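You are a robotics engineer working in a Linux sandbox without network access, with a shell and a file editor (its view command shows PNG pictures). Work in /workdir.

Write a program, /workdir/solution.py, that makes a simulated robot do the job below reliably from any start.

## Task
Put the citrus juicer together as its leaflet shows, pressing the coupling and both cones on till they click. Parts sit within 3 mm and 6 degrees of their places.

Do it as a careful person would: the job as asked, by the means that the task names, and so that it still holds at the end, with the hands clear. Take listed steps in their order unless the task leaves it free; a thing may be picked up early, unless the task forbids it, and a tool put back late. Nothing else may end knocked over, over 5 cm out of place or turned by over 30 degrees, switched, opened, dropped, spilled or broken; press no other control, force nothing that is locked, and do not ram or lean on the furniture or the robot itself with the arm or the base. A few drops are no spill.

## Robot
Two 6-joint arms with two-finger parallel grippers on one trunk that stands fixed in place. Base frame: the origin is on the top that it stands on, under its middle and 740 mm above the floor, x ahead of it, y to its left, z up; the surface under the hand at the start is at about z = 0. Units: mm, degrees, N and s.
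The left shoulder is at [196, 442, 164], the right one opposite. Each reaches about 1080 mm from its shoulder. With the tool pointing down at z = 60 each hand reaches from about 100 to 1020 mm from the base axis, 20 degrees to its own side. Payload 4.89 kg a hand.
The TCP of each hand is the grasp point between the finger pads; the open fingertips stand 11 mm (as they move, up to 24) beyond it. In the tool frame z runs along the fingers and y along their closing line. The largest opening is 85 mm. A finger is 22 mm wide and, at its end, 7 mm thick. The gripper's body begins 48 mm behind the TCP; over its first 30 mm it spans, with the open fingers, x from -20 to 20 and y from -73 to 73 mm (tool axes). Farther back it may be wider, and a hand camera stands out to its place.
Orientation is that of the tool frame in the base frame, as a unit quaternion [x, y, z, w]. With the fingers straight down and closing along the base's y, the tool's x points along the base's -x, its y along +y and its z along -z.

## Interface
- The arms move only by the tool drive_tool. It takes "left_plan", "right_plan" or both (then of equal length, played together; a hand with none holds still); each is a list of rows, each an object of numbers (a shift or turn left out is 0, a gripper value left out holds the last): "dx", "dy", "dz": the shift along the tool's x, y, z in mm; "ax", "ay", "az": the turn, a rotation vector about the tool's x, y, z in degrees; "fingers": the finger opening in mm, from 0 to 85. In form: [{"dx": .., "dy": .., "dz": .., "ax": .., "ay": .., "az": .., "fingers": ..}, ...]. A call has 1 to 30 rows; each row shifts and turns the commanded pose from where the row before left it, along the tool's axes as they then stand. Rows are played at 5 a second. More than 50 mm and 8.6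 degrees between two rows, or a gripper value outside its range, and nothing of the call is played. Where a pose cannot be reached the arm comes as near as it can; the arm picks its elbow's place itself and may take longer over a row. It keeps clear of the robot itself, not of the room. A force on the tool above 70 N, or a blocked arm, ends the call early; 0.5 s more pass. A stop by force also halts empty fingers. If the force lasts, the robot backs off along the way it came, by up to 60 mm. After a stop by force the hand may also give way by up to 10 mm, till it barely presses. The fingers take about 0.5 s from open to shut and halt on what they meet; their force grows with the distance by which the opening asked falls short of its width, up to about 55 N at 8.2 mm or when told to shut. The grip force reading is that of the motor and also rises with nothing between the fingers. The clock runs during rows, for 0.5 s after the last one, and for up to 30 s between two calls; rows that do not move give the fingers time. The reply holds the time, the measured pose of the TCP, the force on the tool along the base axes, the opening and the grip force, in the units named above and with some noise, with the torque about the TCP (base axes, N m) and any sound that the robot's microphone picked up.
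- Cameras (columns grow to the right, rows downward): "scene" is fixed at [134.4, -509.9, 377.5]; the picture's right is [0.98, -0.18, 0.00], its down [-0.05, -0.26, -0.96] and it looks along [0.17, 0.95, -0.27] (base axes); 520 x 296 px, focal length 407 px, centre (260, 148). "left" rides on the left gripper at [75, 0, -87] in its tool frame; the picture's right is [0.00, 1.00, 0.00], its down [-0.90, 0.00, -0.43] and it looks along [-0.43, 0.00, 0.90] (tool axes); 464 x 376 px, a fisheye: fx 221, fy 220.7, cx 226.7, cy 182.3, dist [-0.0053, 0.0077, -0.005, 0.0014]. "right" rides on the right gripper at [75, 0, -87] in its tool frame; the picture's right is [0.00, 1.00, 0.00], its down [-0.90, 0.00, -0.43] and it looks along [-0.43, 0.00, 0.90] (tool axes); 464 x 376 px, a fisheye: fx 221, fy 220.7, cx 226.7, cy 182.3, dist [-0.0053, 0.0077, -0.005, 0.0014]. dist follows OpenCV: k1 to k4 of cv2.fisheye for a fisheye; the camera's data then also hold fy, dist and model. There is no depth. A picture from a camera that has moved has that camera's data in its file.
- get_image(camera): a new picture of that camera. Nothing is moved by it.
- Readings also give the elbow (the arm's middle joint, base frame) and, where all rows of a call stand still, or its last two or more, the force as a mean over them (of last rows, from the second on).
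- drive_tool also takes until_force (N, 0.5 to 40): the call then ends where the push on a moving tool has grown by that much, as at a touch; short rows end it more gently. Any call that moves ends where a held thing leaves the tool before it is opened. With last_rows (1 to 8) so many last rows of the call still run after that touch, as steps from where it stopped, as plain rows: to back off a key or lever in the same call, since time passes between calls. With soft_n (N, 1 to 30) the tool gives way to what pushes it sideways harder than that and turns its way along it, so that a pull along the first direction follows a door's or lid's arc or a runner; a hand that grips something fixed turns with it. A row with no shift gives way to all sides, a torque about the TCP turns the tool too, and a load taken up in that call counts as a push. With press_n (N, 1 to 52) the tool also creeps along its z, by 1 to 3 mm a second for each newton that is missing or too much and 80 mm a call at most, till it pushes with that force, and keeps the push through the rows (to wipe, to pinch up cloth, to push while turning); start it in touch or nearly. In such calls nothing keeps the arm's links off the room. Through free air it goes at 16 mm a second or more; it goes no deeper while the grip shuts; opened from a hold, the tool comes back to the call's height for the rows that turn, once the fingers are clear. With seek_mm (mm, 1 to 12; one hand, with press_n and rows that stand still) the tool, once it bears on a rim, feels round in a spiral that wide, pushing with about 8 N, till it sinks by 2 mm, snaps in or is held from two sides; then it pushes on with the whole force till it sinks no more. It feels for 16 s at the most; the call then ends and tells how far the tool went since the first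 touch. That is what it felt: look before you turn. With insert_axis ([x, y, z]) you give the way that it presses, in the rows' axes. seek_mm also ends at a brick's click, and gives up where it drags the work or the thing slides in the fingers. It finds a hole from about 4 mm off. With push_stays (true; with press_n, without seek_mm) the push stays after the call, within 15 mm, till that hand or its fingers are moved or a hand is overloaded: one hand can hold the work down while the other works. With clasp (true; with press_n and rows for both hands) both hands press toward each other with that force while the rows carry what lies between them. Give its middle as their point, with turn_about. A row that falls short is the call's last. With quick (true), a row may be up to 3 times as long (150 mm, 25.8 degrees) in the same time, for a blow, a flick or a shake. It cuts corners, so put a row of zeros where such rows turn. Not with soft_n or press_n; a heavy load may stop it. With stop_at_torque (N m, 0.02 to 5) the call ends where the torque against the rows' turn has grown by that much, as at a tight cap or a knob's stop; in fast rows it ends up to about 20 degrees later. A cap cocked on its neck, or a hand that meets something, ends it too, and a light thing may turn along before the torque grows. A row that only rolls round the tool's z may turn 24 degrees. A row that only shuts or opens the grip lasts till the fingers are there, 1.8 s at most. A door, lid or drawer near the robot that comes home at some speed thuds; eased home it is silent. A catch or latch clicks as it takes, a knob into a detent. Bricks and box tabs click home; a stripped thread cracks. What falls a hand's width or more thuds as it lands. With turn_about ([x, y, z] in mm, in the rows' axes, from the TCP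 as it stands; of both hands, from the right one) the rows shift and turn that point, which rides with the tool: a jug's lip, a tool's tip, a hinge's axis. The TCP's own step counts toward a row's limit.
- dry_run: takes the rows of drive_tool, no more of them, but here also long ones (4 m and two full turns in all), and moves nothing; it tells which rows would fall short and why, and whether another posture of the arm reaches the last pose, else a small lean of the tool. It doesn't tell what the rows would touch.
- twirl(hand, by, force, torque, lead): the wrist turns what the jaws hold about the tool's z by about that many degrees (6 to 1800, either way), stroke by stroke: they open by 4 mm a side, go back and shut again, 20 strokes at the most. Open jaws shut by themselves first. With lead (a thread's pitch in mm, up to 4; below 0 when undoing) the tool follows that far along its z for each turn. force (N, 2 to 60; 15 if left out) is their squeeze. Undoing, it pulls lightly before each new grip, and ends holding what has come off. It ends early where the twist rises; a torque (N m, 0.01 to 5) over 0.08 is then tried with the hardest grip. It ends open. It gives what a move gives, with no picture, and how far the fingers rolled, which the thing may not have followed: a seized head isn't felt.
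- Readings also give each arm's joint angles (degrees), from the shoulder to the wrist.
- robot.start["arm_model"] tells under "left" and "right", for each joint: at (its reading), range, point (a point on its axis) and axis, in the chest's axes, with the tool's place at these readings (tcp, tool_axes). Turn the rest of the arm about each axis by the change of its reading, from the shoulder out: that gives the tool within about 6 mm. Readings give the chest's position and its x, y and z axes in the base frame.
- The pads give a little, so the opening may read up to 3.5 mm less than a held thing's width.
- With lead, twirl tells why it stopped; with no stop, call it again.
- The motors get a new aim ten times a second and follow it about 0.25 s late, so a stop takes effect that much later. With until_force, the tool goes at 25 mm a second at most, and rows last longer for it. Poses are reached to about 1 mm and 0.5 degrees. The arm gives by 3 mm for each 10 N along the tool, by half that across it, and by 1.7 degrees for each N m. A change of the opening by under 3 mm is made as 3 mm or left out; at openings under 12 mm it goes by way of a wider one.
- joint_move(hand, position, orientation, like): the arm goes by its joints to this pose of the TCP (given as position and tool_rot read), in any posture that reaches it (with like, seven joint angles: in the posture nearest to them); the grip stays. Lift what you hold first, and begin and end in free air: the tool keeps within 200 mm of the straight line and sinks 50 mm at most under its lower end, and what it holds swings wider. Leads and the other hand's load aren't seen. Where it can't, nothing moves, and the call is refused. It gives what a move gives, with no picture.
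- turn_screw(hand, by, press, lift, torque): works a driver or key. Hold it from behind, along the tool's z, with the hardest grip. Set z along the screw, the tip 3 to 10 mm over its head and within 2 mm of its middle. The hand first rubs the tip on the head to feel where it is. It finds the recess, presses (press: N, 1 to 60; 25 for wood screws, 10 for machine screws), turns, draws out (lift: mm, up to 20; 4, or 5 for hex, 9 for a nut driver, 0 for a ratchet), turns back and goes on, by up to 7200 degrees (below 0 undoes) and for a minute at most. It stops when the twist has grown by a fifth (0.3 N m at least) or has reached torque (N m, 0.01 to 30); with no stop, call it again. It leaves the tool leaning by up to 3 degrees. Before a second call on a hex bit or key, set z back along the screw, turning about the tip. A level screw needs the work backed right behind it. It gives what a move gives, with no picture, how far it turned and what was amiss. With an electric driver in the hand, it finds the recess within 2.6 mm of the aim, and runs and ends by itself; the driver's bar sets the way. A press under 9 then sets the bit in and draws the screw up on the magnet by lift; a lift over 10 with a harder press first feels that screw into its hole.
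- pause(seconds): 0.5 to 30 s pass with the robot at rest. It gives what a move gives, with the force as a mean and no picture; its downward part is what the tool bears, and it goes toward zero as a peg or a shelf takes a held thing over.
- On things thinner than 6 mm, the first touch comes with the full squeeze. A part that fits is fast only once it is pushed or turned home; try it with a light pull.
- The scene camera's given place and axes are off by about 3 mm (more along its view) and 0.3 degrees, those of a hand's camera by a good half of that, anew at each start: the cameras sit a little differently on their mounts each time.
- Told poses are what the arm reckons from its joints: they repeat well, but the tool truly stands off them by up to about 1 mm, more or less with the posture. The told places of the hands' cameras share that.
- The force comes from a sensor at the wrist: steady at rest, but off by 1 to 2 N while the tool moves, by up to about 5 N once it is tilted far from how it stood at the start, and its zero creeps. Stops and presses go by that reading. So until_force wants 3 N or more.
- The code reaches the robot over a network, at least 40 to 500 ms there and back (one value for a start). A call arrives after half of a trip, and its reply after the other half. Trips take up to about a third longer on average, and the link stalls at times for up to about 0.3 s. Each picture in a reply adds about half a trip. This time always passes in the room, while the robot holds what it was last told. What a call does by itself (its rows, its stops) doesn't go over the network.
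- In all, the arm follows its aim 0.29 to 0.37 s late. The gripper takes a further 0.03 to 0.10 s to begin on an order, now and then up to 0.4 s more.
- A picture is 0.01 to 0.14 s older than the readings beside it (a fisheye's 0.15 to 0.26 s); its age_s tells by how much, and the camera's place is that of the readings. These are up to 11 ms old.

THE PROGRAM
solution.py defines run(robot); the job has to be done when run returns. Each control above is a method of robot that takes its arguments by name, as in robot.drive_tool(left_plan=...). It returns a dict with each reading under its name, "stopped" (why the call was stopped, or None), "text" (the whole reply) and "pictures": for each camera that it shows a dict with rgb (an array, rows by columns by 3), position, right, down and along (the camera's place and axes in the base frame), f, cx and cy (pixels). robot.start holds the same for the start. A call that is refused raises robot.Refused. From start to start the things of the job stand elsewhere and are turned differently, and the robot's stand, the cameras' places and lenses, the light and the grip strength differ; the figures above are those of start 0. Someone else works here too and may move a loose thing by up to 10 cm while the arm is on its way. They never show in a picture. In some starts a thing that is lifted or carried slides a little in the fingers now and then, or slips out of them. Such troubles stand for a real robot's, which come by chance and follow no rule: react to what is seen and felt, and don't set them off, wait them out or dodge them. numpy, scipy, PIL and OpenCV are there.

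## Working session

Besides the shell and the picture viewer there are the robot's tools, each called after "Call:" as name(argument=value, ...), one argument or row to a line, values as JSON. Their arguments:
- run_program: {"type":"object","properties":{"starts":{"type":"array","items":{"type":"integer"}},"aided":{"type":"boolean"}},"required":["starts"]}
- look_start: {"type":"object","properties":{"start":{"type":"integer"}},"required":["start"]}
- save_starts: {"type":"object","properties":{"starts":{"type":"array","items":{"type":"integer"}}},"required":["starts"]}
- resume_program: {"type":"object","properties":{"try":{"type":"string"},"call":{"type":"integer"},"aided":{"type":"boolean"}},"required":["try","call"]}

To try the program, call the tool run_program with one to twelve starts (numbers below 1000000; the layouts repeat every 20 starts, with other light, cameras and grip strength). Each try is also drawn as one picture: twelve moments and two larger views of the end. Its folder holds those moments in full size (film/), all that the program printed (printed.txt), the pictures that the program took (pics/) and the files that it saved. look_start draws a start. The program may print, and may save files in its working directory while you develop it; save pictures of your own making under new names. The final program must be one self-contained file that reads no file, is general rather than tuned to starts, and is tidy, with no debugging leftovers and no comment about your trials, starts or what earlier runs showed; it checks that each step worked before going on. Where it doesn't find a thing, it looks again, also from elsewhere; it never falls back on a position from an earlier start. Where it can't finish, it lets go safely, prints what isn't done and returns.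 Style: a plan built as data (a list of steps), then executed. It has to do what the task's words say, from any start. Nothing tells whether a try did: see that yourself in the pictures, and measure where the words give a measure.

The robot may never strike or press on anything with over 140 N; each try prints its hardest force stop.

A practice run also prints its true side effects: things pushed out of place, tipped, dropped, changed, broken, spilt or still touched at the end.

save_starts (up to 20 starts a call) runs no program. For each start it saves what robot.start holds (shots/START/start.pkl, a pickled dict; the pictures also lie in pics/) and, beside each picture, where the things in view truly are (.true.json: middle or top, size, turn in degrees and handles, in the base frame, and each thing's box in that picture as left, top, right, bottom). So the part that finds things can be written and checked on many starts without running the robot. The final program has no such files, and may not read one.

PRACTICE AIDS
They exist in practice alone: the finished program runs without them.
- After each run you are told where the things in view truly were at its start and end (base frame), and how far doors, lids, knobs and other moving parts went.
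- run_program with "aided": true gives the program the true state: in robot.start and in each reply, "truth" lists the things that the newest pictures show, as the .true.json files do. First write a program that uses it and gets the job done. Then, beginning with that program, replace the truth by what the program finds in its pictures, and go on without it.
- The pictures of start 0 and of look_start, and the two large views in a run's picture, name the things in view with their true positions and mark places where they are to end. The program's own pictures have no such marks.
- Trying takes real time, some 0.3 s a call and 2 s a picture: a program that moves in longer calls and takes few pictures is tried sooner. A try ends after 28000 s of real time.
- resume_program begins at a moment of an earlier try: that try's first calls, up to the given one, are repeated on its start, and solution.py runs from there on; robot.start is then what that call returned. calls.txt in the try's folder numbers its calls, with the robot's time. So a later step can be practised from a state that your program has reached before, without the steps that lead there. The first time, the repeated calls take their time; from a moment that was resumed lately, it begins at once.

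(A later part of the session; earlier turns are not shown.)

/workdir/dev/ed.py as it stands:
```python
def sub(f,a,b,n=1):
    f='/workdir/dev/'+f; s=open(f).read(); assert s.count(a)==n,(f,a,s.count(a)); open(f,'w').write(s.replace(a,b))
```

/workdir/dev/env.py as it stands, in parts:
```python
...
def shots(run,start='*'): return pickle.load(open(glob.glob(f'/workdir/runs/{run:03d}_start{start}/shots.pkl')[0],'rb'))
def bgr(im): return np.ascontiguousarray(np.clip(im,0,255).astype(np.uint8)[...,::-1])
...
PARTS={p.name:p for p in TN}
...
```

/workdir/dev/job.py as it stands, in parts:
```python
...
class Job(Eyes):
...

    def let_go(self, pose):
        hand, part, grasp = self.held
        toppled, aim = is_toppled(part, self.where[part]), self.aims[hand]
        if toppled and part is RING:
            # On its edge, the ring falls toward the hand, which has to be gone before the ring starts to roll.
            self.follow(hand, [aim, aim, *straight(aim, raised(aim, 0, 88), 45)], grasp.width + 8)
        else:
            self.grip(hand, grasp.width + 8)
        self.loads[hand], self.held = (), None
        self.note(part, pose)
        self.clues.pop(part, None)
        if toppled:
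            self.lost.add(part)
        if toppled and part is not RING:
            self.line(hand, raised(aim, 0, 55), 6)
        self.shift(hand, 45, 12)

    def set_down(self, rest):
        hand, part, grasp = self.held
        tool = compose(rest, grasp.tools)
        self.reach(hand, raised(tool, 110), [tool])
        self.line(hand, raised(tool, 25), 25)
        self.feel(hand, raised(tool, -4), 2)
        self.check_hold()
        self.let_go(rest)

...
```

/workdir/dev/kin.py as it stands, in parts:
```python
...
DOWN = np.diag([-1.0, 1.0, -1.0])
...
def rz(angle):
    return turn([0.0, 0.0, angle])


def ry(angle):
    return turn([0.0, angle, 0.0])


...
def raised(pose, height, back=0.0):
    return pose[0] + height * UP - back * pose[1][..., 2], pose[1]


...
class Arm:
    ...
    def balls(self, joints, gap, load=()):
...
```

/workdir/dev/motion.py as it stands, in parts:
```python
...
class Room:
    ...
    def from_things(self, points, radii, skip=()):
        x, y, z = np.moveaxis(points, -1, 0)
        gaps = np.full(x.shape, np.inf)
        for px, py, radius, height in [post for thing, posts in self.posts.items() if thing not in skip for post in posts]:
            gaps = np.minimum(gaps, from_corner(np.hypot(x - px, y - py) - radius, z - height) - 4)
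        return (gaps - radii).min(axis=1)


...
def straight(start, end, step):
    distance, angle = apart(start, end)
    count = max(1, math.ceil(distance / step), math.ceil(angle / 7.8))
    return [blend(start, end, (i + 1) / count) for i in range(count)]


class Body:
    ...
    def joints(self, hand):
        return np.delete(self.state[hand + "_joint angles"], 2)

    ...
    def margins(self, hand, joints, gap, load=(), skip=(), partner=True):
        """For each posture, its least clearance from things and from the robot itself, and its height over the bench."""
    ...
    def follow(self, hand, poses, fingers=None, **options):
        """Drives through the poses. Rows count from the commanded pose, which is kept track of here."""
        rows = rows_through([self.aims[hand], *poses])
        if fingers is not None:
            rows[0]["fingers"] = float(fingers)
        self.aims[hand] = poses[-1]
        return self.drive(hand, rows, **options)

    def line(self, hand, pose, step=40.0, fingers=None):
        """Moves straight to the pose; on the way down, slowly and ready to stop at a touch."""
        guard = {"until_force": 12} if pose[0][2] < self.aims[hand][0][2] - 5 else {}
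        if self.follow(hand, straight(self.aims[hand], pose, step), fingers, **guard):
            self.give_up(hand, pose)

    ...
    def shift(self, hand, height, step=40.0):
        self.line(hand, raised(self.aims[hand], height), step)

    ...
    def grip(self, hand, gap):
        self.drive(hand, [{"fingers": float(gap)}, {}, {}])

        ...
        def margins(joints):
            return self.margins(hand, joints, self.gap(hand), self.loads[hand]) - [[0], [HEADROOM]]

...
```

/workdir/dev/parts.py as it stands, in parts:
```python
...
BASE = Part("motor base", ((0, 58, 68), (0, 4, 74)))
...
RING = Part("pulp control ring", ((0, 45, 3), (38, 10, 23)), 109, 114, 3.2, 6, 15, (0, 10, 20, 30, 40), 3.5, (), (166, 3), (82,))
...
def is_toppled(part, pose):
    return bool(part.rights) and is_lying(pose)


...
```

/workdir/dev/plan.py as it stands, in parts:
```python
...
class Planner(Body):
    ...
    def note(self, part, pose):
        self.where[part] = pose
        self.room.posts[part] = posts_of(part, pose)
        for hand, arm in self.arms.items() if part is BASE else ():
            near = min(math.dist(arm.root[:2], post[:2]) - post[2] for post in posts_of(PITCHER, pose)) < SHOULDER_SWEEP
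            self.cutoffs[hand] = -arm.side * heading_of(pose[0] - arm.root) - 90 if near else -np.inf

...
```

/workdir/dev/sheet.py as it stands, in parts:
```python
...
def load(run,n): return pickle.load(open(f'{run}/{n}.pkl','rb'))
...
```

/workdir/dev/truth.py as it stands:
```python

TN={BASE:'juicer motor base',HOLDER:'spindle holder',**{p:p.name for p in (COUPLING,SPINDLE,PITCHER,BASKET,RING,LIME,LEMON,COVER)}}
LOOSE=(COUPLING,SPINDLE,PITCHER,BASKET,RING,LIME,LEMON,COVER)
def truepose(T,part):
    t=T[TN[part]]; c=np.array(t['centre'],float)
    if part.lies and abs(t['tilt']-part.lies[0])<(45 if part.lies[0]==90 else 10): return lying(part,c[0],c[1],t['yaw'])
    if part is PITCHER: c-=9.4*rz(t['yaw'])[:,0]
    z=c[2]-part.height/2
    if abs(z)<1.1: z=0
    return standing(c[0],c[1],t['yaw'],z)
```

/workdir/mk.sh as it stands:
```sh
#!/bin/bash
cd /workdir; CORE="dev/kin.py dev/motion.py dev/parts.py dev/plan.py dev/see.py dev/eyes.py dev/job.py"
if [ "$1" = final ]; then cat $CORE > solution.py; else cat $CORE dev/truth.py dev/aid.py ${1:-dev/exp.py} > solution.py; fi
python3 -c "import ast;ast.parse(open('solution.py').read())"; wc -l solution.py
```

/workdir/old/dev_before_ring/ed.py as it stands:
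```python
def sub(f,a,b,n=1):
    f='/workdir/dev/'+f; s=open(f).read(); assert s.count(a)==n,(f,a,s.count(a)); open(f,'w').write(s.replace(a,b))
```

```bash
cd /workdir && python3 dev/lg.py 37 266 45 70 f | cut -c1-220; python3 dev/lg.py 37 274 275 365 f | cut -c1-200;  python3 dev/lg.py 37 281 260 335 f | cut -c1-200; python3 - <<'E'
exec(open('/workdir/dev/env.py').read())
for s in (266,274,281):
    last={}
    for x in shots(37,s):
        for n in x['seen']:
            t=x['truth'][n]
            if n in last and n!='pulp control ring' and 'nut' not in n and 'vase' not in n and 'post' not in n and math.dist(last[n][0],t['centre'])>1.5: print(s,n,last[n],t['centre'],x['state']['time_s'],x['tag'])
            last[n]=t['centre'],x['state']['time_s']
E
```

```text
===== 266
47 grip r 20 -> 20.5 [481.6 -285.7 571.1] [0.1 0.3 -0.1]
53 track ring T 0.87 at [274.3 -95.6 11.5] yaw 2 ERR [-0.7 -0.6 -0. ] yaw -0
57 track ring T 0.85 at [274.3 -95.6 11.5] yaw 1 ERR [-0.7 -0.6 -0. ] yaw -1
62 grip r 0 -> 5.9 [311.9 -86.8 40.5] [-0.2 0.6 -0.8]
65 NOROUTE right [49. 14. 105. 87. 116. 145.] [71. 3. 154. 187. 145. -125.] [[59.0, 14.0], [95.0, 109.0]] other [-15.6 -15.1 152.9 153.7 72.4 -46.5]
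65 Trying (topple) the right arm didn't get through
65 put_back ring
===== 274
279 find ring T at [265.9 149.6 3. ] yaw 167 lying ERR [-1.1 -0.4 0. ] yaw 1 tilt 166
279 RIGHTING
279 pick ring
279 choose right stage [299. 150. 45.] lean 48 w 35
286 grip r 49 -> 49.2 [314.5 138.2 78.3] [-0.7 -0.2 -0.2]
293 track ring T 0.84 at [266.7 149.7 3. ] yaw 170 lying ERR [-0.3 -0.3 0. ] yaw 4 tilt 166
297 track ring T 0.85 at [266.7 149.9 3. ] yaw 170 lying ERR [-0.3 -0.1 0. ] yaw 4 tilt 166
302 grip r 0 -> 34.0 [267.2 177.9 31.8] [-0.3 0.2 1.4]
305 set_down ring
305 NOROUTE right [75. 29. 99. 134. 138. -98.] [67. 17. 110. 143. 123. 63.] [[25.0, 58.0], [100.0, 108.0]] other [74.8 -11.9 66.8 54.9 89.9 0. ]
305 Trying again: the right arm didn't get through.
305 put_back ring
312 grip r 0 -> 34.0 [267.3 177.4 140.3] [-0.5 0.9 -2.7]
312 set_down ring
332 retrieve ring
332 search ring
336 find ring T at [258.7 151.1 3. ] yaw -8 lying ERR [-0.3 0.1 0. ] yaw -4 tilt 166
336 examine ring
361 find ring T at [259.6 150.4 3. ] yaw -3 lying ERR [0.6 -0.6 0. ] yaw 1 tilt 166
361 RIGHTING
361 pick ring
361 choose left stage [299. 150. 45.] lean 48 w 35
===== 281
269 find ring T at [206.2 -80.2 3. ] yaw -136 lying ERR [0.2 -0.2 0. ] yaw 4 tilt 166
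269 RIGHTING
269 pick ring
269 choose left stage [219. -56. 45.] lean 48 w 35
277 grip l 49 -> 49.2 [217.2 -45.1 87.8] [0.5 0. -0.6]
281 track ring T 0.8 at [206.2 -80.2 3. ] yaw -136 lying ERR [0.2 -0.2 0. ] yaw 4 tilt 166
285 track ring T 0.78 at [206.2 -80.2 3. ] yaw -136 lying ERR [0.2 -0.2 0. ] yaw 4 tilt 166
290 grip l 0 -> 33.6 [221.9 -103.1 31.3] [0.5 -0.3 2.3]
293 set_down ring
311 retrieve ring
311 search ring
314 find ring T at [243.1 -21. 3. ] yaw 54 lying ERR [1.1 1. 0. ] yaw 7 tilt 166
314 examine ring
330 find ring T at [242.9 -22. 3. ] yaw 48 lying ERR [0.9 0. 0. ] yaw 1 tilt 166
330 RIGHTING
330 pick ring
330 choose left stage [234. -71. 45.] lean 48 w 35
266 juicer motor base ([404.0, 183.0, 37.0], 241.6) [404.0, 175.0, 37.0] 279.7 retrieve:ring search:ring inspect
281 juicer motor base ([408.0, 129.0, 37.0], 20.4) [351.0, 154.0, 37.0] 28.9 orient:base inspect
281 lime cone ([289.0, 21.0, 17.0], 284.9) [295.0, 28.0, 17.0] 314.3 retrieve:ring search:ring inspect
```

```bash
cd /workdir && python3 dev/lg.py 37 266 222 282 f | cut -c1-220; grep -n "" runs/037_start266/calls.txt | awk -F'[ :]+' '{print}' | sed -n '118,150p' | cut -c1-150; ls runs/037_start266/film
```

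```text
===== 266
224 find ring T at [264.6 -90.8 11.5] yaw -170 ERR [-0.4 -0.8 0. ] yaw 1
224 RIGHTED 0
224 pick ring
230 grip r 20 -> 20.1 [251.8 -49.6 96.5] [0.2 -0.1 1. ]
238 track ring T 0.88 at [264.6 -90.8 11.5] yaw -170 ERR [-0.4 -0.8 -0. ] yaw 1
242 track ring T 0.86 at [264.6 -90.8 11.5] yaw -170 ERR [-0.4 -0.8 -0. ] yaw 1
247 grip r 0 -> 5.9 [226.2 -90.5 39.7] [-0.4 0.6 -0.9]
265 grip r 20 -> 20.1 [361.8 527.1 51. ] [0.3 -0.2 0.7]
268 TOPPLED ring [380. 570.] top toward -60
268 retrieve ring
268 search ring
280 find ring T at [393.4 570.1 3. ] yaw -176 lying ERR [-0.6 0.1 0. ] yaw -6 tilt 166
280 examine ring
118:118 193.2 s drive_tool
119:119 194.8 s drive_tool
120:120 196.3 s drive_tool
121:121 196.7 s dry_run
122:122 203.3 s drive_tool
123:123 204.2 s drive_tool
124:124 205.3 s pause
125:125 205.3 s get_image
126:126 206.2 s dry_run
127:127 208.2 s drive_tool
128:128 209.3 s pause
129:129 209.4 s get_image
130:130 209.7 s dry_run
131:131 216.4 s drive_tool
132:132 217.4 s pause
133:133 217.5 s get_image
134:134 217.9 s dry_run
135:135 222.8 s drive_tool
136:136 223.8 s pause
137:137 223.9 s get_image
138:138 230.1 s drive_tool
139:139 230.2 s dry_run
140:140 236.8 s drive_tool
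141:141 237.9 s pause
142:142 238.0 s get_image
143:143 240.6 s drive_tool
144:144 241.6 s pause
145:145 241.7 s get_image
146:146 242.8 s drive_tool
147:147 245.3 s drive_tool
148:148 246.8 s drive_tool
149:149 248.3 s drive_tool
150:150 249.6 s drive_tool
00_0s.png
01_25s.png
02_40s.png
03_64s.png
04_93s.png
05_118s.png
06_159s.png
07_190s.png
08_243s.png
09_306s.png
10_360s.png
11_451s.png
```

```bash
cd /workdir && cat > /tmp/b1.py <<'E'
exec(open('/workdir/dev/env.py').read())
class Fake: pass
S=shots(37,266); x=[x for x in S if 241<x['state']['time_s']<243][0]
R=Fake(); R.start=pickle.load(open('shots/6/start.pkl','rb')); R.start.update(x['state']); J=Job(R)
for n,p in x['where'].items(): J.note(PARTS[n],p)
J.room.wall=657; J.room.leaflet=(540,200); J.room.right_end=657-960
print(x['state']['left_joint angles'],x['state']['right_joint angles'], J.arms['left'].root,J.arms['right'].root)
for y in S:
    if 235<y['state']['time_s']<300: print(y['state']['time_s'],y['hand'],y['state']['left_joint angles'],y['state']['right_joint angles'],y['truth']['juicer motor base']['centre'],'juicer motor base' in y['seen'])
for roll in (0,180):
    ax=rz(-60)@ry(60)@DOWN@rz(roll); q=J.arms['right'].joints(np.array([361.8,527.1,51]),ax); print(q.round(),J.margins('right',q,20,skip={RING}))
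    J2=Room(); J2.posts={BASE:J.room.posts[BASE]}
    print([round(float(J2.from_things(*g)[0])) for g in J.arms['right'].balls(q,20)[:-1]])
E
python3 /tmp/b1.py
```

```text
[-0.2, 0.0, 0.0, 55.2, 55.2, 89.9, -0.1] [58.6, 13.6, 0.0, 116.6, 98.1, 115.1, 146.2] [ 60.  420.1 164.1] [  60.  -419.9  164.1]
237.9 right [-0.2, 0.0, 0.0, 55.2, 55.2, 89.9, -0.1] [60.7, 13.9, 0.0, 109.7, 90.7, 114.0, 148.1] [404.0, 183.0, 37.0] True
241.6 right [-0.2, 0.0, 0.0, 55.2, 55.2, 89.9, -0.1] [58.6, 13.6, 0.0, 116.6, 98.1, 115.1, 146.2] [404.0, 183.0, 37.0] True
279.7 left [-23.4, -3.2, 0.0, 123.5, 111.1, 115.6, -69.8] [0.1, 0.5, 0.0, 54.4, 54.7, 90.0, 0.2] [404.0, 175.0, 37.0] True
284.7 left [-36.7, -5.9, 0.0, 135.7, 123.8, 87.9, -160.3] [0.1, 0.5, 0.0, 54.4, 54.7, 90.0, 0.2] [404.0, 175.0, 37.0] True
289.4 left [-37.0, -4.7, 0.0, 138.5, 132.6, 100.8, -83.9] [0.1, 0.5, 0.0, 54.4, 54.7, 90.0, 0.2] [404.0, 175.0, 37.0] True
295.5 left [-41.8, -2.2, 0.0, 148.7, 171.5, 87.5, -5.2] [0.1, 0.5, 0.0, 54.4, 54.7, 90.0, 0.2] [404.0, 175.0, 37.0] True
[[ 53.  76.  37. 147.  37. 131.]] [[ 4.72574461]
 [41.        ]]
[567, 571, 266, 232, 28, 11, 9, 112, 149]
[[ 53.  76.  37. 147.  37. -49.]] [[1.11997609]
 [2.98591689]]
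[567, 571, 266, 232, 28, 11, 9, 112, 149]
```

```bash
cd /workdir && sed -n 140,261p dev/see.py; cat dev/exp_perch.py | head -30
```

```text
        return np.clip(0.5 + np.minimum(values - low, high - values) / np.float32([10, 0.08, 0.2]), 0, 1).min(axis=-1)

    def matches(self, looks, pose, moves):
        """How well the outlines lie on edges of the picture after each small move, and how many of their points show."""
        total, count = np.zeros(len(moves[0])), 0
        for body, tint in looks:
            points = outline((self.camera[0] - pose[0]) @ pose[1], body)
            pixels = self.project(placed(pose, points))
            normals = unit(np.roll(pixels, -1, axis=0) - np.roll(pixels, 1, axis=0))[:, ::-1] * [1, -1]
            normals *= -np.sign(((pixels - pixels.mean(axis=0)) * normals).sum())
            seen = self.sample(self.shown, pixels) > 0
            if seen.any():
                moved = self.project(placed(compose(pose, moves), points[seen]))
                along = (self.sample(self.slopes(tint or LIGHT), moved) * normals[seen]).sum(axis=-1)
                total += (along if tint else 1.3 * np.abs(along) - 0.3).sum(axis=-1)
                count += seen.sum()
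        return total, count


STILL = np.zeros((1, 3)), np.eye(3)[None]


def match(views, looks, pose, moves=STILL):
    totals, counts = zip(*(view.matches(looks, pose, moves) for view in views))
    return sum(totals) / (sum(counts) + 5)


def best_step(views, looks, pose, steps, pivot):
    """The pose after the step (a shift and a turn about the pivot, in its own axes) that matches best, and its match."""
    turns = turn(steps[:, 3:])
    moves = steps[:, :3] + pivot - turns @ pivot, turns
    scores = match(views, looks, pose, moves)
    return compose(pose, pick_out(moves, scores.argmax())), scores.max()


def fit(views, looks, pose, spans, pivot=np.zeros(3)):
    """Shifts and turns a pose within the spans (the longest step of each kind) till its outlines match."""
    spans = np.array(spans, float)
    nearest = min(np.linalg.norm(view.camera[0] - pose[0]) / view.focal[0] for view in views)
    size = max(np.linalg.norm(body - pivot, axis=1).max() for body, _ in looks)
    reach = np.linalg.norm(spans[:, :3], axis=1) + size * np.radians(np.linalg.norm(spans[:, 3:], axis=1))
    counts = np.ceil(reach / (1.5 * nearest)).astype(int)
    for _ in range(4):
        pose, score = best_step(views, looks, pose, box(*(np.linspace(-1, 1, 2 * count + 1) for count in counts)) @ spans, pivot)
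        spans, counts = 1.1 * spans / counts[:, None], np.full(len(spans), 2)
    return pose, score


CELL = 3.0


def mosaic(views, image_of, xs, ys, height=0.0):
    flat = [view.from_above(image_of(view), xs, ys, height) for view in views]
    return sum(cue * weight for cue, weight in flat) / (sum(weight for _, weight in flat) + 0.02)


def sightings(views, spot, xs, ys, level):
    """The likely places of a spot (colour, radius, height) above a level: a disc of the colour, or a ring of edges."""
    colour, radius, height = spot
    offsets = CELL * np.arange(-int(radius / CELL) - 6, int(radius / CELL) + 7)
    distance = np.hypot(offsets, offsets[:, None])
    inside = np.abs(distance - radius) < 2 if colour is None else distance < radius
    around = np.abs(distance - radius - (7 if colour is None else 11)) < 4
    cue = mosaic(views, lambda view: view.likeness(colour), xs, ys, level + height)
    score = cv2.filter2D(cue, -1, inside / inside.sum() - around / around.sum())
    peaks = np.argwhere(score >= np.maximum(cv2.dilate(score, np.ones((15, 15))), 0.35))
    return sorted(((score[i, j], np.array([xs[i], ys[j], level + 1])) for i, j in peaks), key=lambda entry: -entry[0])


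def bench_edge(views):
    """Where the dark joint between the bench and the wall on the left runs, if it shows."""
    xs, ys = np.arange(130, 560, CELL), np.arange(400, 1300, CELL)
    total, count = np.zeros((2, len(ys)))
    for view in views:
        light, weight = view.from_above(view.tones().mean(axis=-1), xs, ys)
        weight = cv2.erode(weight, np.ones((1, 11)))
        dip = np.minimum(np.roll(light, 4, axis=1), np.roll(light, -4, axis=1)) - light
        total += (weight * np.clip(dip / 0.06, -1, 1)).sum(axis=0)
        count += weight.sum(axis=0)
    score = total / (count + 3)
    return ys[score.argmax()], score.max()


def leaflet_place(views, edge):
    """The front edge and the middle of the white leaflet that stands behind the parts."""
    xs, ys = np.arange(420, 640, CELL), np.arange(edge - 800, edge, CELL)
    light = mosaic(views, lambda view: view.tones().min(axis=-1), xs, ys)
    step = np.clip(np.roll(light, -2, axis=0) - np.roll(light, 2, axis=0), 0, 0.3) / 0.3
    step = cv2.dilate(step, np.ones((3, 1)))[3:-3]
    along = np.abs(CELL * np.arange(-85, 86))
    score = ndimage.correlate1d(step, np.where(along < 210, 1.0, -1.0) / (420 / CELL), axis=1, mode="constant")
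    i, j = np.unravel_index(score.argmax(), score.shape)
    return xs[i + 3], ys[j], score[i, j]


YAWS = np.arange(0, 360, 2.0)


def bearings(view, marks, position, slant):
    """For each yaw, how well the marks of a part with that slant match, and how many of their points show."""
    moves = np.zeros((5, 3)), turn(YAWS[:5, None] * UP) @ rz(-YAWS[2])
    result = np.zeros((2, len(YAWS)))
    for first in range(0, len(YAWS), 5):
        result[0, first:first + 5], result[1, first:first + 5] = view.matches(marks, (position, slant @ rz(YAWS[first + 2])), moves)
    return result


def lettering(view, position):
    """The same for the dark brand name on the band round the motor base."""
    band = np.stack([circle(57.8, height, len(YAWS)) for height in range(16, 47)]) @ rz(90)
    rays = view.camera[0] - position - band[15]
    sharpness = (unit(rays) * unit(band[15] * [1, 1, 0])).sum(axis=-1) * view.focal[0] / np.linalg.norm(rays, axis=-1)
    weight = view.sees(position + band[6:-6]).all(axis=0) * np.clip(4 * sharpness - 1, 0, 1)
    light = view.sample(view.rgb, view.project(position + band)).mean(axis=-1) + 1
    dark = np.clip((1 - light / ndimage.grey_closing(light, (11, 1)))[11:20].max(axis=0) / 0.13, 0, 1)
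    return 55 * ndimage.uniform_filter1d([weight * (2 * dark - 1), weight], 29, mode="wrap")


def socket_turn(view, pose):
    """By how much the coupling's hexagon socket is turned against the pose."""
    light = view.sample(view.rgb, view.project(placed(pose, circle(5.2, 30, 60)))).mean(axis=-1)
    return -np.angle(np.fft.rfft(light)[6], deg=True) / 6

def body(job):
    seed=int(job.robot.start['pictures']['scene']['rgb'].astype(int).sum()); rng=np.random.default_rng(seed)
    groups=DROPS
    todo=set(groups[rng.integers(len(groups))]); job.say('DROPS',[p.name for p in todo])
    insert=job.insert
    def drop(seat):
        hand,part,grasp=job.held
        if part not in todo: return insert(seat)
        todo.discard(part)
        tool=compose((np.append(job.where[BASE][0][:2],part.seat),seat[1]),grasp.tools)
        clear=max(d.seat+d.height for d in job.fitted)+14-part.seat
        job.reach(hand,raised(tool,max(clear,70)),[tool])
        for _ in range(30):
            off=rng.uniform(3,40)*rz(rng.uniform(0,360))[:,0]+UP*(clear+rng.uniform(0,35))
            t=(tool[0]+off,tool[1])
            if job.slack(hand,job.arms[hand].joints(*t),job.gap(hand))[0]>0: break
        job.line(hand,t,25); job.grip(hand,grasp.width+8); job.say('DROPPED',part.name,off.round())
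        raise Trouble('dropped')
    job.insert=drop
    whole(job)
DROPS=[(BASKET,RING,COVER),(COUPLING,BASKET,RING,COVER),(BASKET,RING,LEMON,COVER),(COUPLING,BASKET,LEMON),(COUPLING,RING,LIME,COVER),(PITCHER,RING,LEMON)]
def run(robot): devrun(robot,body)
```

```bash
cd /workdir && grep -nE "thud|find_perched|Trying|retrieve" runs/033_start242/log.txt | head -6 | cut -c1-200; python3 - <<'E'
exec(open('/workdir/dev/env.py').read())
S=shots(33,242)
I=[i for i,x in enumerate(S) if 'find_perched' in x['tag']][:3]; print(I,S[I[0]]['truth']['pulp basket'],S[I[0]]['truth']['juicer motor base']['centre'])
I+= [I[-1]+1]
cv2.imwrite('v/a.png',np.vstack([np.hstack([bgr(S[i]['pic']['rgb']) for i in I[k:k+2]]) for k in (0,2)]))
E
```

```text
160:Trying again: the right arm didn't get through.
164: 324   retrieve pulp basket
169: 350     find_perched pulp basket False [0.01] 0.13 at [504.3  48.4 206.2] yaw 0 ERR [ 11.3 -16.6 164.2] yaw 74 tilt 41 z-axis [-0. -0.  1.] TRUE [493.0, 65.0, 42.0] 41
199:Trying again: the pulp basket isn't to be seen.
200: 464   retrieve pulp basket
207: 496     find_perched pulp basket False [0.03] 0.15 at [504.3  48.4 206.2] yaw 0 ERR [ 11.3 -16.6 164.2] yaw 74 tilt 41 z-axis [-0. -0.  1.] TRUE [493.0, 65.0, 42.0] 41
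[30, 31, 32] {'name': 'pulp basket', 'centre': [493.0, 65.0, 42.0], 'size': [125.0, 125.0, 26.0], 'yaw': -74.0, 'tilt': 41, 'foot_top_z': [-13.0, 97.0]} [395.0, 46.0, 37.0]
```

View /workdir/v/a.png

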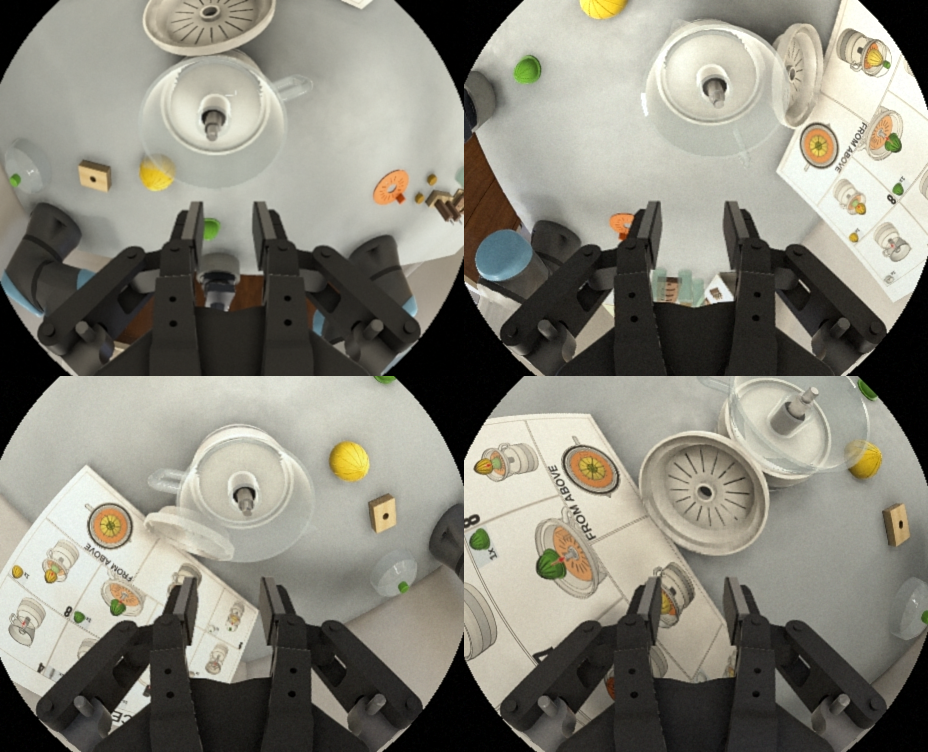

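```bash
cd /workdir && python3 - <<'E'
exec(open('/workdir/dev/ed.py').read())
s=open('dev/job.py').read()
a=s.index("    def let_go(self, pose):"); b=s.index("    def set_down(self, rest):")
s=s[:a]+'''    def let_go(self, pose):
        hand, part, grasp = self.held
        toppled, aim = is_toppled(part, self.where[part]), self.aims[hand]
        self.loads[hand], self.held = (), None
        self.note(part, pose)
        self.clues.pop(part, None)
        if toppled:
            self.lost.add(part)
        if toppled and part is RING:
            # From its edge the ring falls toward the hand, which has to be gone before the ring starts to roll.
            self.follow(hand, [aim, aim, *straight(aim, raised(aim, 0, 88), 45)], grasp.width + 8)
        else:
            self.grip(hand, grasp.width + 8)
        if toppled and part is not RING:
            self.line(hand, raised(aim, 0, 55), 6)
        self.shift(hand, 45, 12)

'''+s[b:]
open('dev/job.py','w').write(s)
E
./mk.sh
```

```text
1911 solution.py
```

Call:
run_program(
  starts=[300,301,302,303,304,305,306,307,308,309,310,311],
  aided=true,
)

```text
start 300: the program ran to its end; ended at 661 s after 440 calls; force stops 0; side effects: none; picture: runs/038_start300/film.png
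truly, at the start (base frame, mm): juicer motor base middle [350.0, 291.0, 37.0], turned 0.0 degrees; drive spindle middle [209.0, 456.0, 31.0], turned -65.0 degrees; juice pitcher middle [445.0, 516.0, 30.0], turned 0.0 degrees; pulp basket middle [421.0, 120.0, 13.0], turned -41.0 degrees; pulp control ring middle [188.0, 322.0, 12.0], turned 35.0 degrees; dust cover middle [334.0, 731.0, 32.0], turned -39.0 degrees; drive coupling middle [384.0, 396.0, 11.0], turned -76.0 degrees; lime cone middle [289.0, 69.0, 17.0], turned -173.0 degrees; lemon cone middle [286.0, 534.0, 23.0], turned -175.0 degrees; spindle holder middle [209.0, 456.0, 9.0], turned -65.0 degrees; citrus juicer leaflet middle [643.0, 362.0, 133.0], turned -90.0 degrees; brass thumb nut middle [326.0, -175.0, 8.0], turned -90.0 degrees
truly, at the end (base frame, mm): juicer motor base middle [350.0, 291.0, 37.0], turned 0.0 degrees; juice pitcher middle [360.0, 292.0, 92.0], turned 0.0 degrees; pulp basket middle [350.0, 292.0, 119.0], turned -41.0 degrees; pulp control ring middle [350.0, 292.0, 121.0], turned 0.0 degrees; dust cover middle [350.0, 291.0, 157.0], turned -39.0 degrees; drive coupling middle [350.0, 291.0, 77.0], turned 90.0 degrees; lemon cone middle [350.0, 291.0, 142.0], turned -175.0 degrees; citrus juicer leaflet middle [643.0, 362.0, 133.0], turned -90.0 degrees; spindle holder middle [209.0, 456.0, 9.0], turned -65.0 degrees

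start 301: the program ran to its end; ended at 639 s after 479 calls; force stops 0; side effects: none; picture: runs/038_start301/film.png
truly, at the start (base frame, mm): juicer motor base middle [408.0, 129.0, 37.0], turned 104.0 degrees; drive spindle middle [244.0, 199.0, 31.0], turned -72.0 degrees; juice pitcher middle [443.0, 290.0, 30.0], turned 1.0 degrees; pulp basket middle [413.0, -54.0, 13.0], turned 8.0 degrees; pulp control ring middle [209.0, -155.0, 12.0], turned 42.0 degrees; dust cover middle [402.0, 461.0, 32.0], turned 153.0 degrees; drive coupling middle [166.0, 206.0, 11.0], turned -88.0 degrees; lime cone middle [289.0, 21.0, 17.0], turned -62.0 degrees; lemon cone middle [253.0, 400.0, 23.0], turned -73.0 degrees; citrus juicer leaflet middle [640.0, 100.0, 133.0], turned -90.0 degrees; spindle holder middle [244.0, 199.0, 9.0], turned -72.0 degrees
truly, at the end (base frame, mm): juicer motor base middle [408.0, 129.0, 37.0], turned 104.0 degrees; drive spindle middle [408.0, 129.0, 103.0], turned -73.0 degrees; juice pitcher middle [406.0, 138.0, 92.0], turned 104.0 degrees; pulp basket middle [409.0, 130.0, 119.0], turned 11.0 degrees; pulp control ring middle [409.0, 130.0, 121.0], turned 104.0 degrees; dust cover middle [410.0, 130.0, 157.0], turned 153.0 degrees; lime cone middle [409.0, 129.0, 133.0], turned -62.0 degrees; lemon cone middle [409.0, 130.0, 142.0], turned -73.0 degrees; spindle holder middle [244.0, 199.0, 9.0], turned -72.0 degrees; citrus juicer leaflet middle [640.0, 100.0, 133.0], turned -90.0 degrees

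start 302: the program ran to its end; ended at 701 s after 449 calls; force stops 0; side effects: none; picture: runs/038_start302/film.png
truly, at the start (base frame, mm): juicer motor base middle [395.0, 46.0, 37.0], turned -57.0 degrees; drive spindle middle [241.0, 240.0, 31.0], turned -100.0 degrees; juice pitcher middle [434.0, 260.0, 30.0], turned 26.0 degrees; pulp basket middle [455.0, -156.0, 13.0], turned -85.0 degrees; pulp control ring middle [282.0, -314.0, 12.0], turned -114.0 degrees; dust cover middle [248.0, 412.0, 32.0], turned 83.0 degrees; drive coupling middle [137.0, -71.0, 11.0], turned -155.0 degrees; lime cone middle [141.0, 34.0, 17.0], turned -126.0 degrees; lemon cone middle [264.0, 124.0, 23.0], turned 92.0 degrees; citrus juicer leaflet middle [640.0, 100.0, 133.0], turned -90.0 degrees
truly, at the end (base frame, mm): juicer motor base middle [395.0, 46.0, 37.0], turned -57.0 degrees; juice pitcher middle [401.0, 37.0, 92.0], turned -56.0 degrees; pulp basket middle [396.0, 46.0, 119.0], turned -84.0 degrees; pulp control ring middle [396.0, 45.0, 121.0], turned -56.0 degrees; dust cover middle [396.0, 45.0, 157.0], turned 83.0 degrees; lime cone middle [395.0, 46.0, 133.0], turned -80.0 degrees; lemon cone middle [395.0, 46.0, 142.0], turned 63.0 degrees; citrus juicer leaflet middle [640.0, 100.0, 133.0], turned -90.0 degrees; spindle holder middle [241.0, 240.0, 9.0], turned -100.0 degrees

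start 303: the program ran to its end; ended at 1030 s after 730 calls; force stops 0; side effects: none; picture: runs/038_start303/film.png
truly, at the start (base frame, mm): juicer motor base middle [215.0, 355.0, 37.0], turned 177.0 degrees; drive spindle middle [198.0, 486.0, 31.0], turned -117.0 degrees; juice pitcher middle [429.0, 668.0, 30.0], turned -79.0 degrees; pulp basket middle [211.0, 176.0, 13.0], turned -133.0 degrees; pulp control ring middle [381.0, 51.0, 12.0], turned -102.0 degrees; dust cover middle [176.0, 638.0, 32.0], turned 98.0 degrees; drive coupling middle [343.0, 304.0, 11.0], turned 33.0 degrees; lime cone middle [476.0, 489.0, 17.0], turned 37.0 degrees; lemon cone middle [361.0, 457.0, 23.0], turned 101.0 degrees; spindle holder middle [198.0, 486.0, 9.0], turned -117.0 degrees; brass thumb nut middle [326.0, -125.0, 8.0], turned -90.0 degrees; brass thumb nut middle [271.0, -125.0, 8.0], turned -90.0 degrees; stand post middle [276.0, -197.0, 51.0], turned -90.0 degrees
truly, at the end (base frame, mm): juicer motor base middle [215.0, 355.0, 37.0], turned 177.0 degrees; drive spindle middle [215.0, 355.0, 103.0], turned -117.0 degrees; juice pitcher middle [206.0, 355.0, 92.0], turned 176.0 degrees; pulp basket middle [222.0, 447.0, 68.0], turned 17.0 degrees; pulp control ring middle [381.0, 51.0, 12.0], turned -102.0 degrees; dust cover middle [409.0, 209.0, 32.0], turned 102.0 degrees; drive coupling middle [215.0, 355.0, 77.0], turned -57.0 degrees; lime cone middle [476.0, 489.0, 17.0], turned 37.0 degrees; lemon cone middle [470.0, 361.0, 23.0], turned 101.0 degrees; citrus juicer leaflet middle [650.0, 377.0, 133.0], turned -90.0 degrees; spindle holder middle [198.0, 486.0, 9.0], turned -117.0 degrees

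start 304: the program ran to its end; ended at 533 s after 394 calls; force stops 0; side effects: none; picture: runs/038_start304/film.png
truly, at the start (base frame, mm): juicer motor base middle [407.0, 271.0, 37.0], turned 87.0 degrees; drive spindle middle [283.0, 419.0, 31.0], turned -90.0 degrees; juice pitcher middle [447.0, 515.0, 30.0], turned -9.0 degrees; pulp basket middle [411.0, 81.0, 13.0], turned -91.0 degrees; pulp control ring middle [224.0, 14.0, 12.0], turned 108.0 degrees; dust cover middle [180.0, 610.0, 32.0], turned -85.0 degrees; drive coupling middle [220.0, 482.0, 11.0], turned -13.0 degrees; lime cone middle [256.0, 182.0, 17.0], turned -19.0 degrees; lemon cone middle [215.0, 318.0, 23.0], turned -174.0 degrees; citrus juicer leaflet middle [640.0, 300.0, 133.0], turned -90.0 degrees; spindle holder middle [283.0, 419.0, 9.0], turned -90.0 degrees; brass thumb nut middle [326.0, -225.0, 8.0], turned -90.0 degrees; brass thumb nut middle [271.0, -225.0, 8.0], turned -90.0 degrees; stand post middle [276.0, -297.0, 51.0], turned -90.0 degrees; glass vase middle [441.0, -355.0, 50.0], turned -90.0 degrees
truly, at the end (base frame, mm): juicer motor base middle [407.0, 271.0, 37.0], turned 87.0 degrees; juice pitcher middle [408.0, 282.0, 92.0], turned 86.0 degrees; pulp basket middle [407.0, 273.0, 119.0], turned -92.0 degrees; pulp control ring middle [407.0, 273.0, 121.0], turned 85.0 degrees; dust cover middle [407.0, 272.0, 157.0], turned -85.0 degrees; lemon cone middle [407.0, 272.0, 142.0], turned -130.0 degrees; citrus juicer leaflet middle [640.0, 300.0, 133.0], turned -90.0 degrees; spindle holder middle [283.0, 419.0, 9.0], turned -90.0 degrees

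start 305: the program ran to its end; ended at 781 s after 488 calls; force stops 0; side effects: none; picture: runs/038_start305/film.png
truly, at the start (base frame, mm): juicer motor base middle [371.0, 539.0, 37.0], turned -5.0 degrees; drive spindle middle [211.0, 554.0, 31.0], turned -103.0 degrees; juice pitcher middle [423.0, 716.0, 30.0], turned -22.0 degrees; pulp basket middle [386.0, 322.0, 13.0], turned -91.0 degrees; pulp control ring middle [232.0, 344.0, 12.0], turned 138.0 degrees; dust cover middle [393.0, 898.0, 32.0], turned 7.0 degrees; drive coupling middle [273.0, 459.0, 11.0], turned 49.0 degrees; lime cone middle [492.0, 559.0, 17.0], turned -107.0 degrees; lemon cone middle [143.0, 673.0, 23.0], turned 28.0 degrees; glass vase middle [441.0, -105.0, 50.0], turned -90.0 degrees; brass thumb nut middle [326.0, 25.0, 8.0], turned -90.0 degrees; glass vase middle [361.0, -105.0, 50.0], turned -90.0 degrees; stand post middle [276.0, -47.0, 51.0], turned -90.0 degrees; brass thumb nut middle [271.0, 25.0, 8.0], turned -90.0 degrees; stand post middle [276.0, -103.0, 51.0], turned -90.0 degrees; glass vase middle [494.0, -180.0, 50.0], turned -90.0 degrees
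truly, at the end (base frame, mm): juicer motor base middle [371.0, 539.0, 37.0], turned -5.0 degrees; juice pitcher middle [381.0, 539.0, 92.0], turned -5.0 degrees; pulp basket middle [371.0, 541.0, 119.0], turned -92.0 degrees; pulp control ring middle [372.0, 541.0, 121.0], turned -6.0 degrees; dust cover middle [370.0, 540.0, 157.0], turned 8.0 degrees; lemon cone middle [371.0, 540.0, 142.0], turned 44.0 degrees; citrus juicer leaflet middle [640.0, 550.0, 133.0], turned -90.0 degrees; spindle holder middle [211.0, 554.0, 9.0], turned -103.0 degrees

start 306: the program ran to its end; ended at 1045 s after 659 calls; force stops 0; side effects: none; picture: runs/038_start306/film.png
truly, at the start (base frame, mm): juicer motor base middle [404.0, 183.0, 37.0], turned -157.0 degrees; drive spindle middle [260.0, 308.0, 31.0], turned -85.0 degrees; juice pitcher middle [399.0, 338.0, 30.0], turned -1.0 degrees; pulp basket middle [450.0, -4.0, 13.0], turned -74.0 degrees; pulp control ring middle [275.0, -95.0, 12.0], turned 2.0 degrees; dust cover middle [214.0, 540.0, 32.0], turned 79.0 degrees; drive coupling middle [206.0, 47.0, 11.0], turned 146.0 degrees; lime cone middle [316.0, -212.0, 17.0], turned 70.0 degrees; lemon cone middle [211.0, 210.0, 23.0], turned 38.0 degrees; citrus juicer leaflet middle [640.0, 200.0, 133.0], turned -90.0 degrees; spindle holder middle [260.0, 308.0, 9.0], turned -85.0 degrees
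truly, at the end (base frame, mm): juicer motor base middle [404.0, 183.0, 37.0], turned -157.0 degrees; juice pitcher middle [395.0, 180.0, 92.0], turned -157.0 degrees; pulp basket middle [404.0, 184.0, 119.0], turned -2.0 degrees; pulp control ring middle [404.0, 183.0, 121.0], turned -157.0 degrees; dust cover middle [404.0, 183.0, 157.0], turned 79.0 degrees; lemon cone middle [403.0, 183.0, 142.0], turned 67.0 degrees; citrus juicer leaflet middle [640.0, 200.0, 133.0], turned -90.0 degrees; spindle holder middle [260.0, 308.0, 9.0], turned -85.0 degrees

start 307: the program ran to its end; ended at 713 s after 509 calls; force stops 0; side effects: none; picture: runs/038_start307/film.png
truly, at the start (base frame, mm): juicer motor base middle [141.0, 146.0, 37.0], turned -168.0 degrees; drive spindle middle [347.0, 231.0, 31.0], turned -84.0 degrees; juice pitcher middle [364.0, 86.0, 30.0], turned -169.0 degrees; pulp basket middle [531.0, -238.0, 13.0], turned -76.0 degrees; pulp control ring middle [146.0, -30.0, 12.0], turned -35.0 degrees; dust cover middle [485.0, 412.0, 32.0], turned 14.0 degrees; drive coupling middle [428.0, -42.0, 11.0], turned 83.0 degrees; lime cone middle [342.0, -93.0, 17.0], turned -154.0 degrees; lemon cone middle [319.0, 357.0, 23.0], turned -117.0 degrees; citrus juicer leaflet middle [633.0, 74.0, 133.0], turned -89.0 degrees; spindle holder middle [347.0, 231.0, 9.0], turned -84.0 degrees
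truly, at the end (base frame, mm): juicer motor base middle [141.0, 146.0, 37.0], turned -168.0 degrees; drive spindle middle [141.0, 146.0, 103.0], turned -82.0 degrees; juice pitcher middle [131.0, 144.0, 92.0], turned -168.0 degrees; pulp basket middle [141.0, 147.0, 119.0], turned -77.0 degrees; pulp control ring middle [141.0, 147.0, 121.0], turned -163.0 degrees; dust cover middle [141.0, 146.0, 157.0], turned 14.0 degrees; drive coupling middle [141.0, 146.0, 77.0], turned -82.0 degrees; lemon cone middle [141.0, 146.0, 142.0], turned -117.0 degrees; spindle holder middle [347.0, 231.0, 9.0], turned -84.0 degrees

start 308: the program ran to its end; ended at 626 s after 425 calls; force stops 0; side effects: none; picture: runs/038_start308/film.png
truly, at the start (base frame, mm): juicer motor base middle [376.0, 10.0, 37.0], turned 174.0 degrees; drive spindle middle [271.0, 198.0, 31.0], turned -98.0 degrees; juice pitcher middle [433.0, 313.0, 30.0], turned 1.0 degrees; pulp basket middle [284.0, -234.0, 13.0], turned 160.0 degrees; pulp control ring middle [128.0, -50.0, 12.0], turned -36.0 degrees; dust cover middle [252.0, 405.0, 32.0], turned -76.0 degrees; drive coupling middle [169.0, 217.0, 11.0], turned 124.0 degrees; lime cone middle [493.0, -136.0, 17.0], turned -130.0 degrees; lemon cone middle [221.0, 93.0, 23.0], turned -167.0 degrees; citrus juicer leaflet middle [640.0, 100.0, 133.0], turned -90.0 degrees; spindle holder middle [271.0, 197.0, 9.0], turned -98.0 degrees
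truly, at the end (base frame, mm): juice pitcher middle [367.0, 11.0, 92.0], turned 174.0 degrees; pulp basket middle [377.0, 11.0, 119.0], turned 160.0 degrees; pulp control ring middle [376.0, 11.0, 121.0], turned 175.0 degrees; dust cover middle [378.0, 11.0, 157.0], turned -76.0 degrees; lime cone middle [376.0, 11.0, 133.0], turned -131.0 degrees; lemon cone middle [376.0, 11.0, 142.0], turned -168.0 degrees; spindle holder middle [271.0, 197.0, 9.0], turned -98.0 degrees; citrus juicer leaflet middle [640.0, 100.0, 133.0], turned -90.0 degrees

start 309: the program ran to its end; ended at 651 s after 491 calls; force stops 0; side effects: none; picture: runs/038_start309/film.png
truly, at the start (base frame, mm): juicer motor base middle [355.0, 537.0, 37.0], turned 37.0 degrees; drive spindle middle [304.0, 688.0, 31.0], turned -105.0 degrees; juice pitcher middle [124.0, 799.0, 30.0], turned 176.0 degrees; pulp basket middle [418.0, 356.0, 13.0], turned -91.0 degrees; pulp control ring middle [410.0, 214.0, 12.0], turned 8.0 degrees; dust cover middle [416.0, 923.0, 32.0], turned -156.0 degrees; drive coupling middle [216.0, 364.0, 11.0], turned -118.0 degrees; lime cone middle [227.0, 443.0, 17.0], turned -28.0 degrees; lemon cone middle [207.0, 618.0, 23.0], turned -160.0 degrees; glass vase middle [361.0, -55.0, 50.0], turned -90.0 degrees; stand post middle [276.0, 3.0, 51.0], turned -90.0 degrees; glass vase middle [441.0, -55.0, 50.0], turned -90.0 degrees; stand post middle [276.0, -53.0, 51.0], turned -90.0 degrees; brass thumb nut middle [326.0, 75.0, 8.0], turned -90.0 degrees; brass thumb nut middle [271.0, 75.0, 8.0], turned -90.0 degrees; post holder middle [276.0, -25.0, 10.0], turned -90.0 degrees
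truly, at the end (base frame, mm): juicer motor base middle [355.0, 537.0, 37.0], turned 37.0 degrees; juice pitcher middle [363.0, 543.0, 92.0], turned 38.0 degrees; pulp basket middle [355.0, 537.0, 119.0], turned -88.0 degrees; pulp control ring middle [355.0, 537.0, 121.0], turned 37.0 degrees; dust cover middle [355.0, 537.0, 157.0], turned -157.0 degrees; lemon cone middle [355.0, 537.0, 142.0], turned 169.0 degrees; spindle holder middle [305.0, 689.0, 9.0], turned -105.0 degrees; citrus juicer leaflet middle [638.0, 543.0, 133.0], turned -90.0 degrees

start 310: the program ran to its end; ended at 403 s after 293 calls; force stops 0; side effects: none; picture: runs/038_start310/film.png
truly, at the start (base frame, mm): juicer motor base middle [395.0, 120.0, 37.0], turned 77.0 degrees; drive spindle middle [242.0, 199.0, 31.0], turned -91.0 degrees; juice pitcher middle [432.0, 272.0, 30.0], turned -1.0 degrees; pulp basket middle [435.0, -71.0, 13.0], turned 89.0 degrees; pulp control ring middle [451.0, -234.0, 12.0], turned 105.0 degrees; dust cover middle [461.0, 427.0, 32.0], turned 179.0 degrees; drive coupling middle [238.0, -104.0, 11.0], turned 171.0 degrees; lime cone middle [506.0, 80.0, 17.0], turned 95.0 degrees; lemon cone middle [275.0, 49.0, 23.0], turned 97.0 degrees; citrus juicer leaflet middle [640.0, 100.0, 133.0], turned -90.0 degrees; spindle holder middle [242.0, 199.0, 9.0], turned -91.0 degrees
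truly, at the end (base frame, mm): juicer motor base middle [395.0, 120.0, 37.0], turned 77.0 degrees; drive spindle middle [395.0, 120.0, 104.0], turned -98.0 degrees; juice pitcher middle [398.0, 129.0, 92.0], turned 76.0 degrees; pulp basket middle [396.0, 119.0, 119.0], turned 89.0 degrees; pulp control ring middle [396.0, 119.0, 121.0], turned 76.0 degrees; dust cover middle [461.0, 427.0, 32.0], turned 179.0 degrees; lime cone middle [506.0, 80.0, 17.0], turned 95.0 degrees; lemon cone middle [275.0, 49.0, 23.0], turned 97.0 degrees; citrus juicer leaflet middle [640.0, 100.0, 133.0], turned -90.0 degrees; spindle holder middle [242.0, 199.0, 9.0], turned -91.0 degrees

start 311: the program ran to its end; ended at 946 s after 608 calls; force stops 0; side effects: none; picture: runs/038_start311/film.png
truly, at the start (base frame, mm): juicer motor base middle [206.0, 319.0, 37.0], turned 163.0 degrees; drive spindle middle [177.0, 478.0, 31.0], turned -72.0 degrees; juice pitcher middle [378.0, 569.0, 30.0], turned -2.0 degrees; pulp basket middle [388.0, 187.0, 13.0], turned 103.0 degrees; pulp control ring middle [99.0, 160.0, 12.0], turned 177.0 degrees; dust cover middle [172.0, 703.0, 32.0], turned -117.0 degrees; drive coupling middle [264.0, 198.0, 11.0], turned 158.0 degrees; lime cone middle [437.0, 402.0, 17.0], turned -149.0 degrees; lemon cone middle [345.0, 443.0, 23.0], turned -62.0 degrees; brass thumb nut middle [276.0, -125.0, 8.0], turned -90.0 degrees; brass thumb nut middle [221.0, -125.0, 8.0], turned -90.0 degrees; stand post middle [226.0, -197.0, 51.0], turned -90.0 degrees; glass vase middle [391.0, -255.0, 50.0], turned -90.0 degrees
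truly, at the end (base frame, mm): juicer motor base middle [206.0, 319.0, 37.0], turned 163.0 degrees; drive spindle middle [206.0, 320.0, 103.0], turned -42.0 degrees; juice pitcher middle [196.0, 323.0, 92.0], turned 158.0 degrees; pulp basket middle [206.0, 320.0, 119.0], turned 104.0 degrees; pulp control ring middle [206.0, 320.0, 121.0], turned 159.0 degrees; dust cover middle [205.0, 320.0, 157.0], turned -117.0 degrees; lime cone middle [206.0, 320.0, 133.0], turned -148.0 degrees; lemon cone middle [206.0, 320.0, 142.0], turned -16.0 degrees; spindle holder middle [177.0, 478.0, 9.0], turned -72.0 degrees
```

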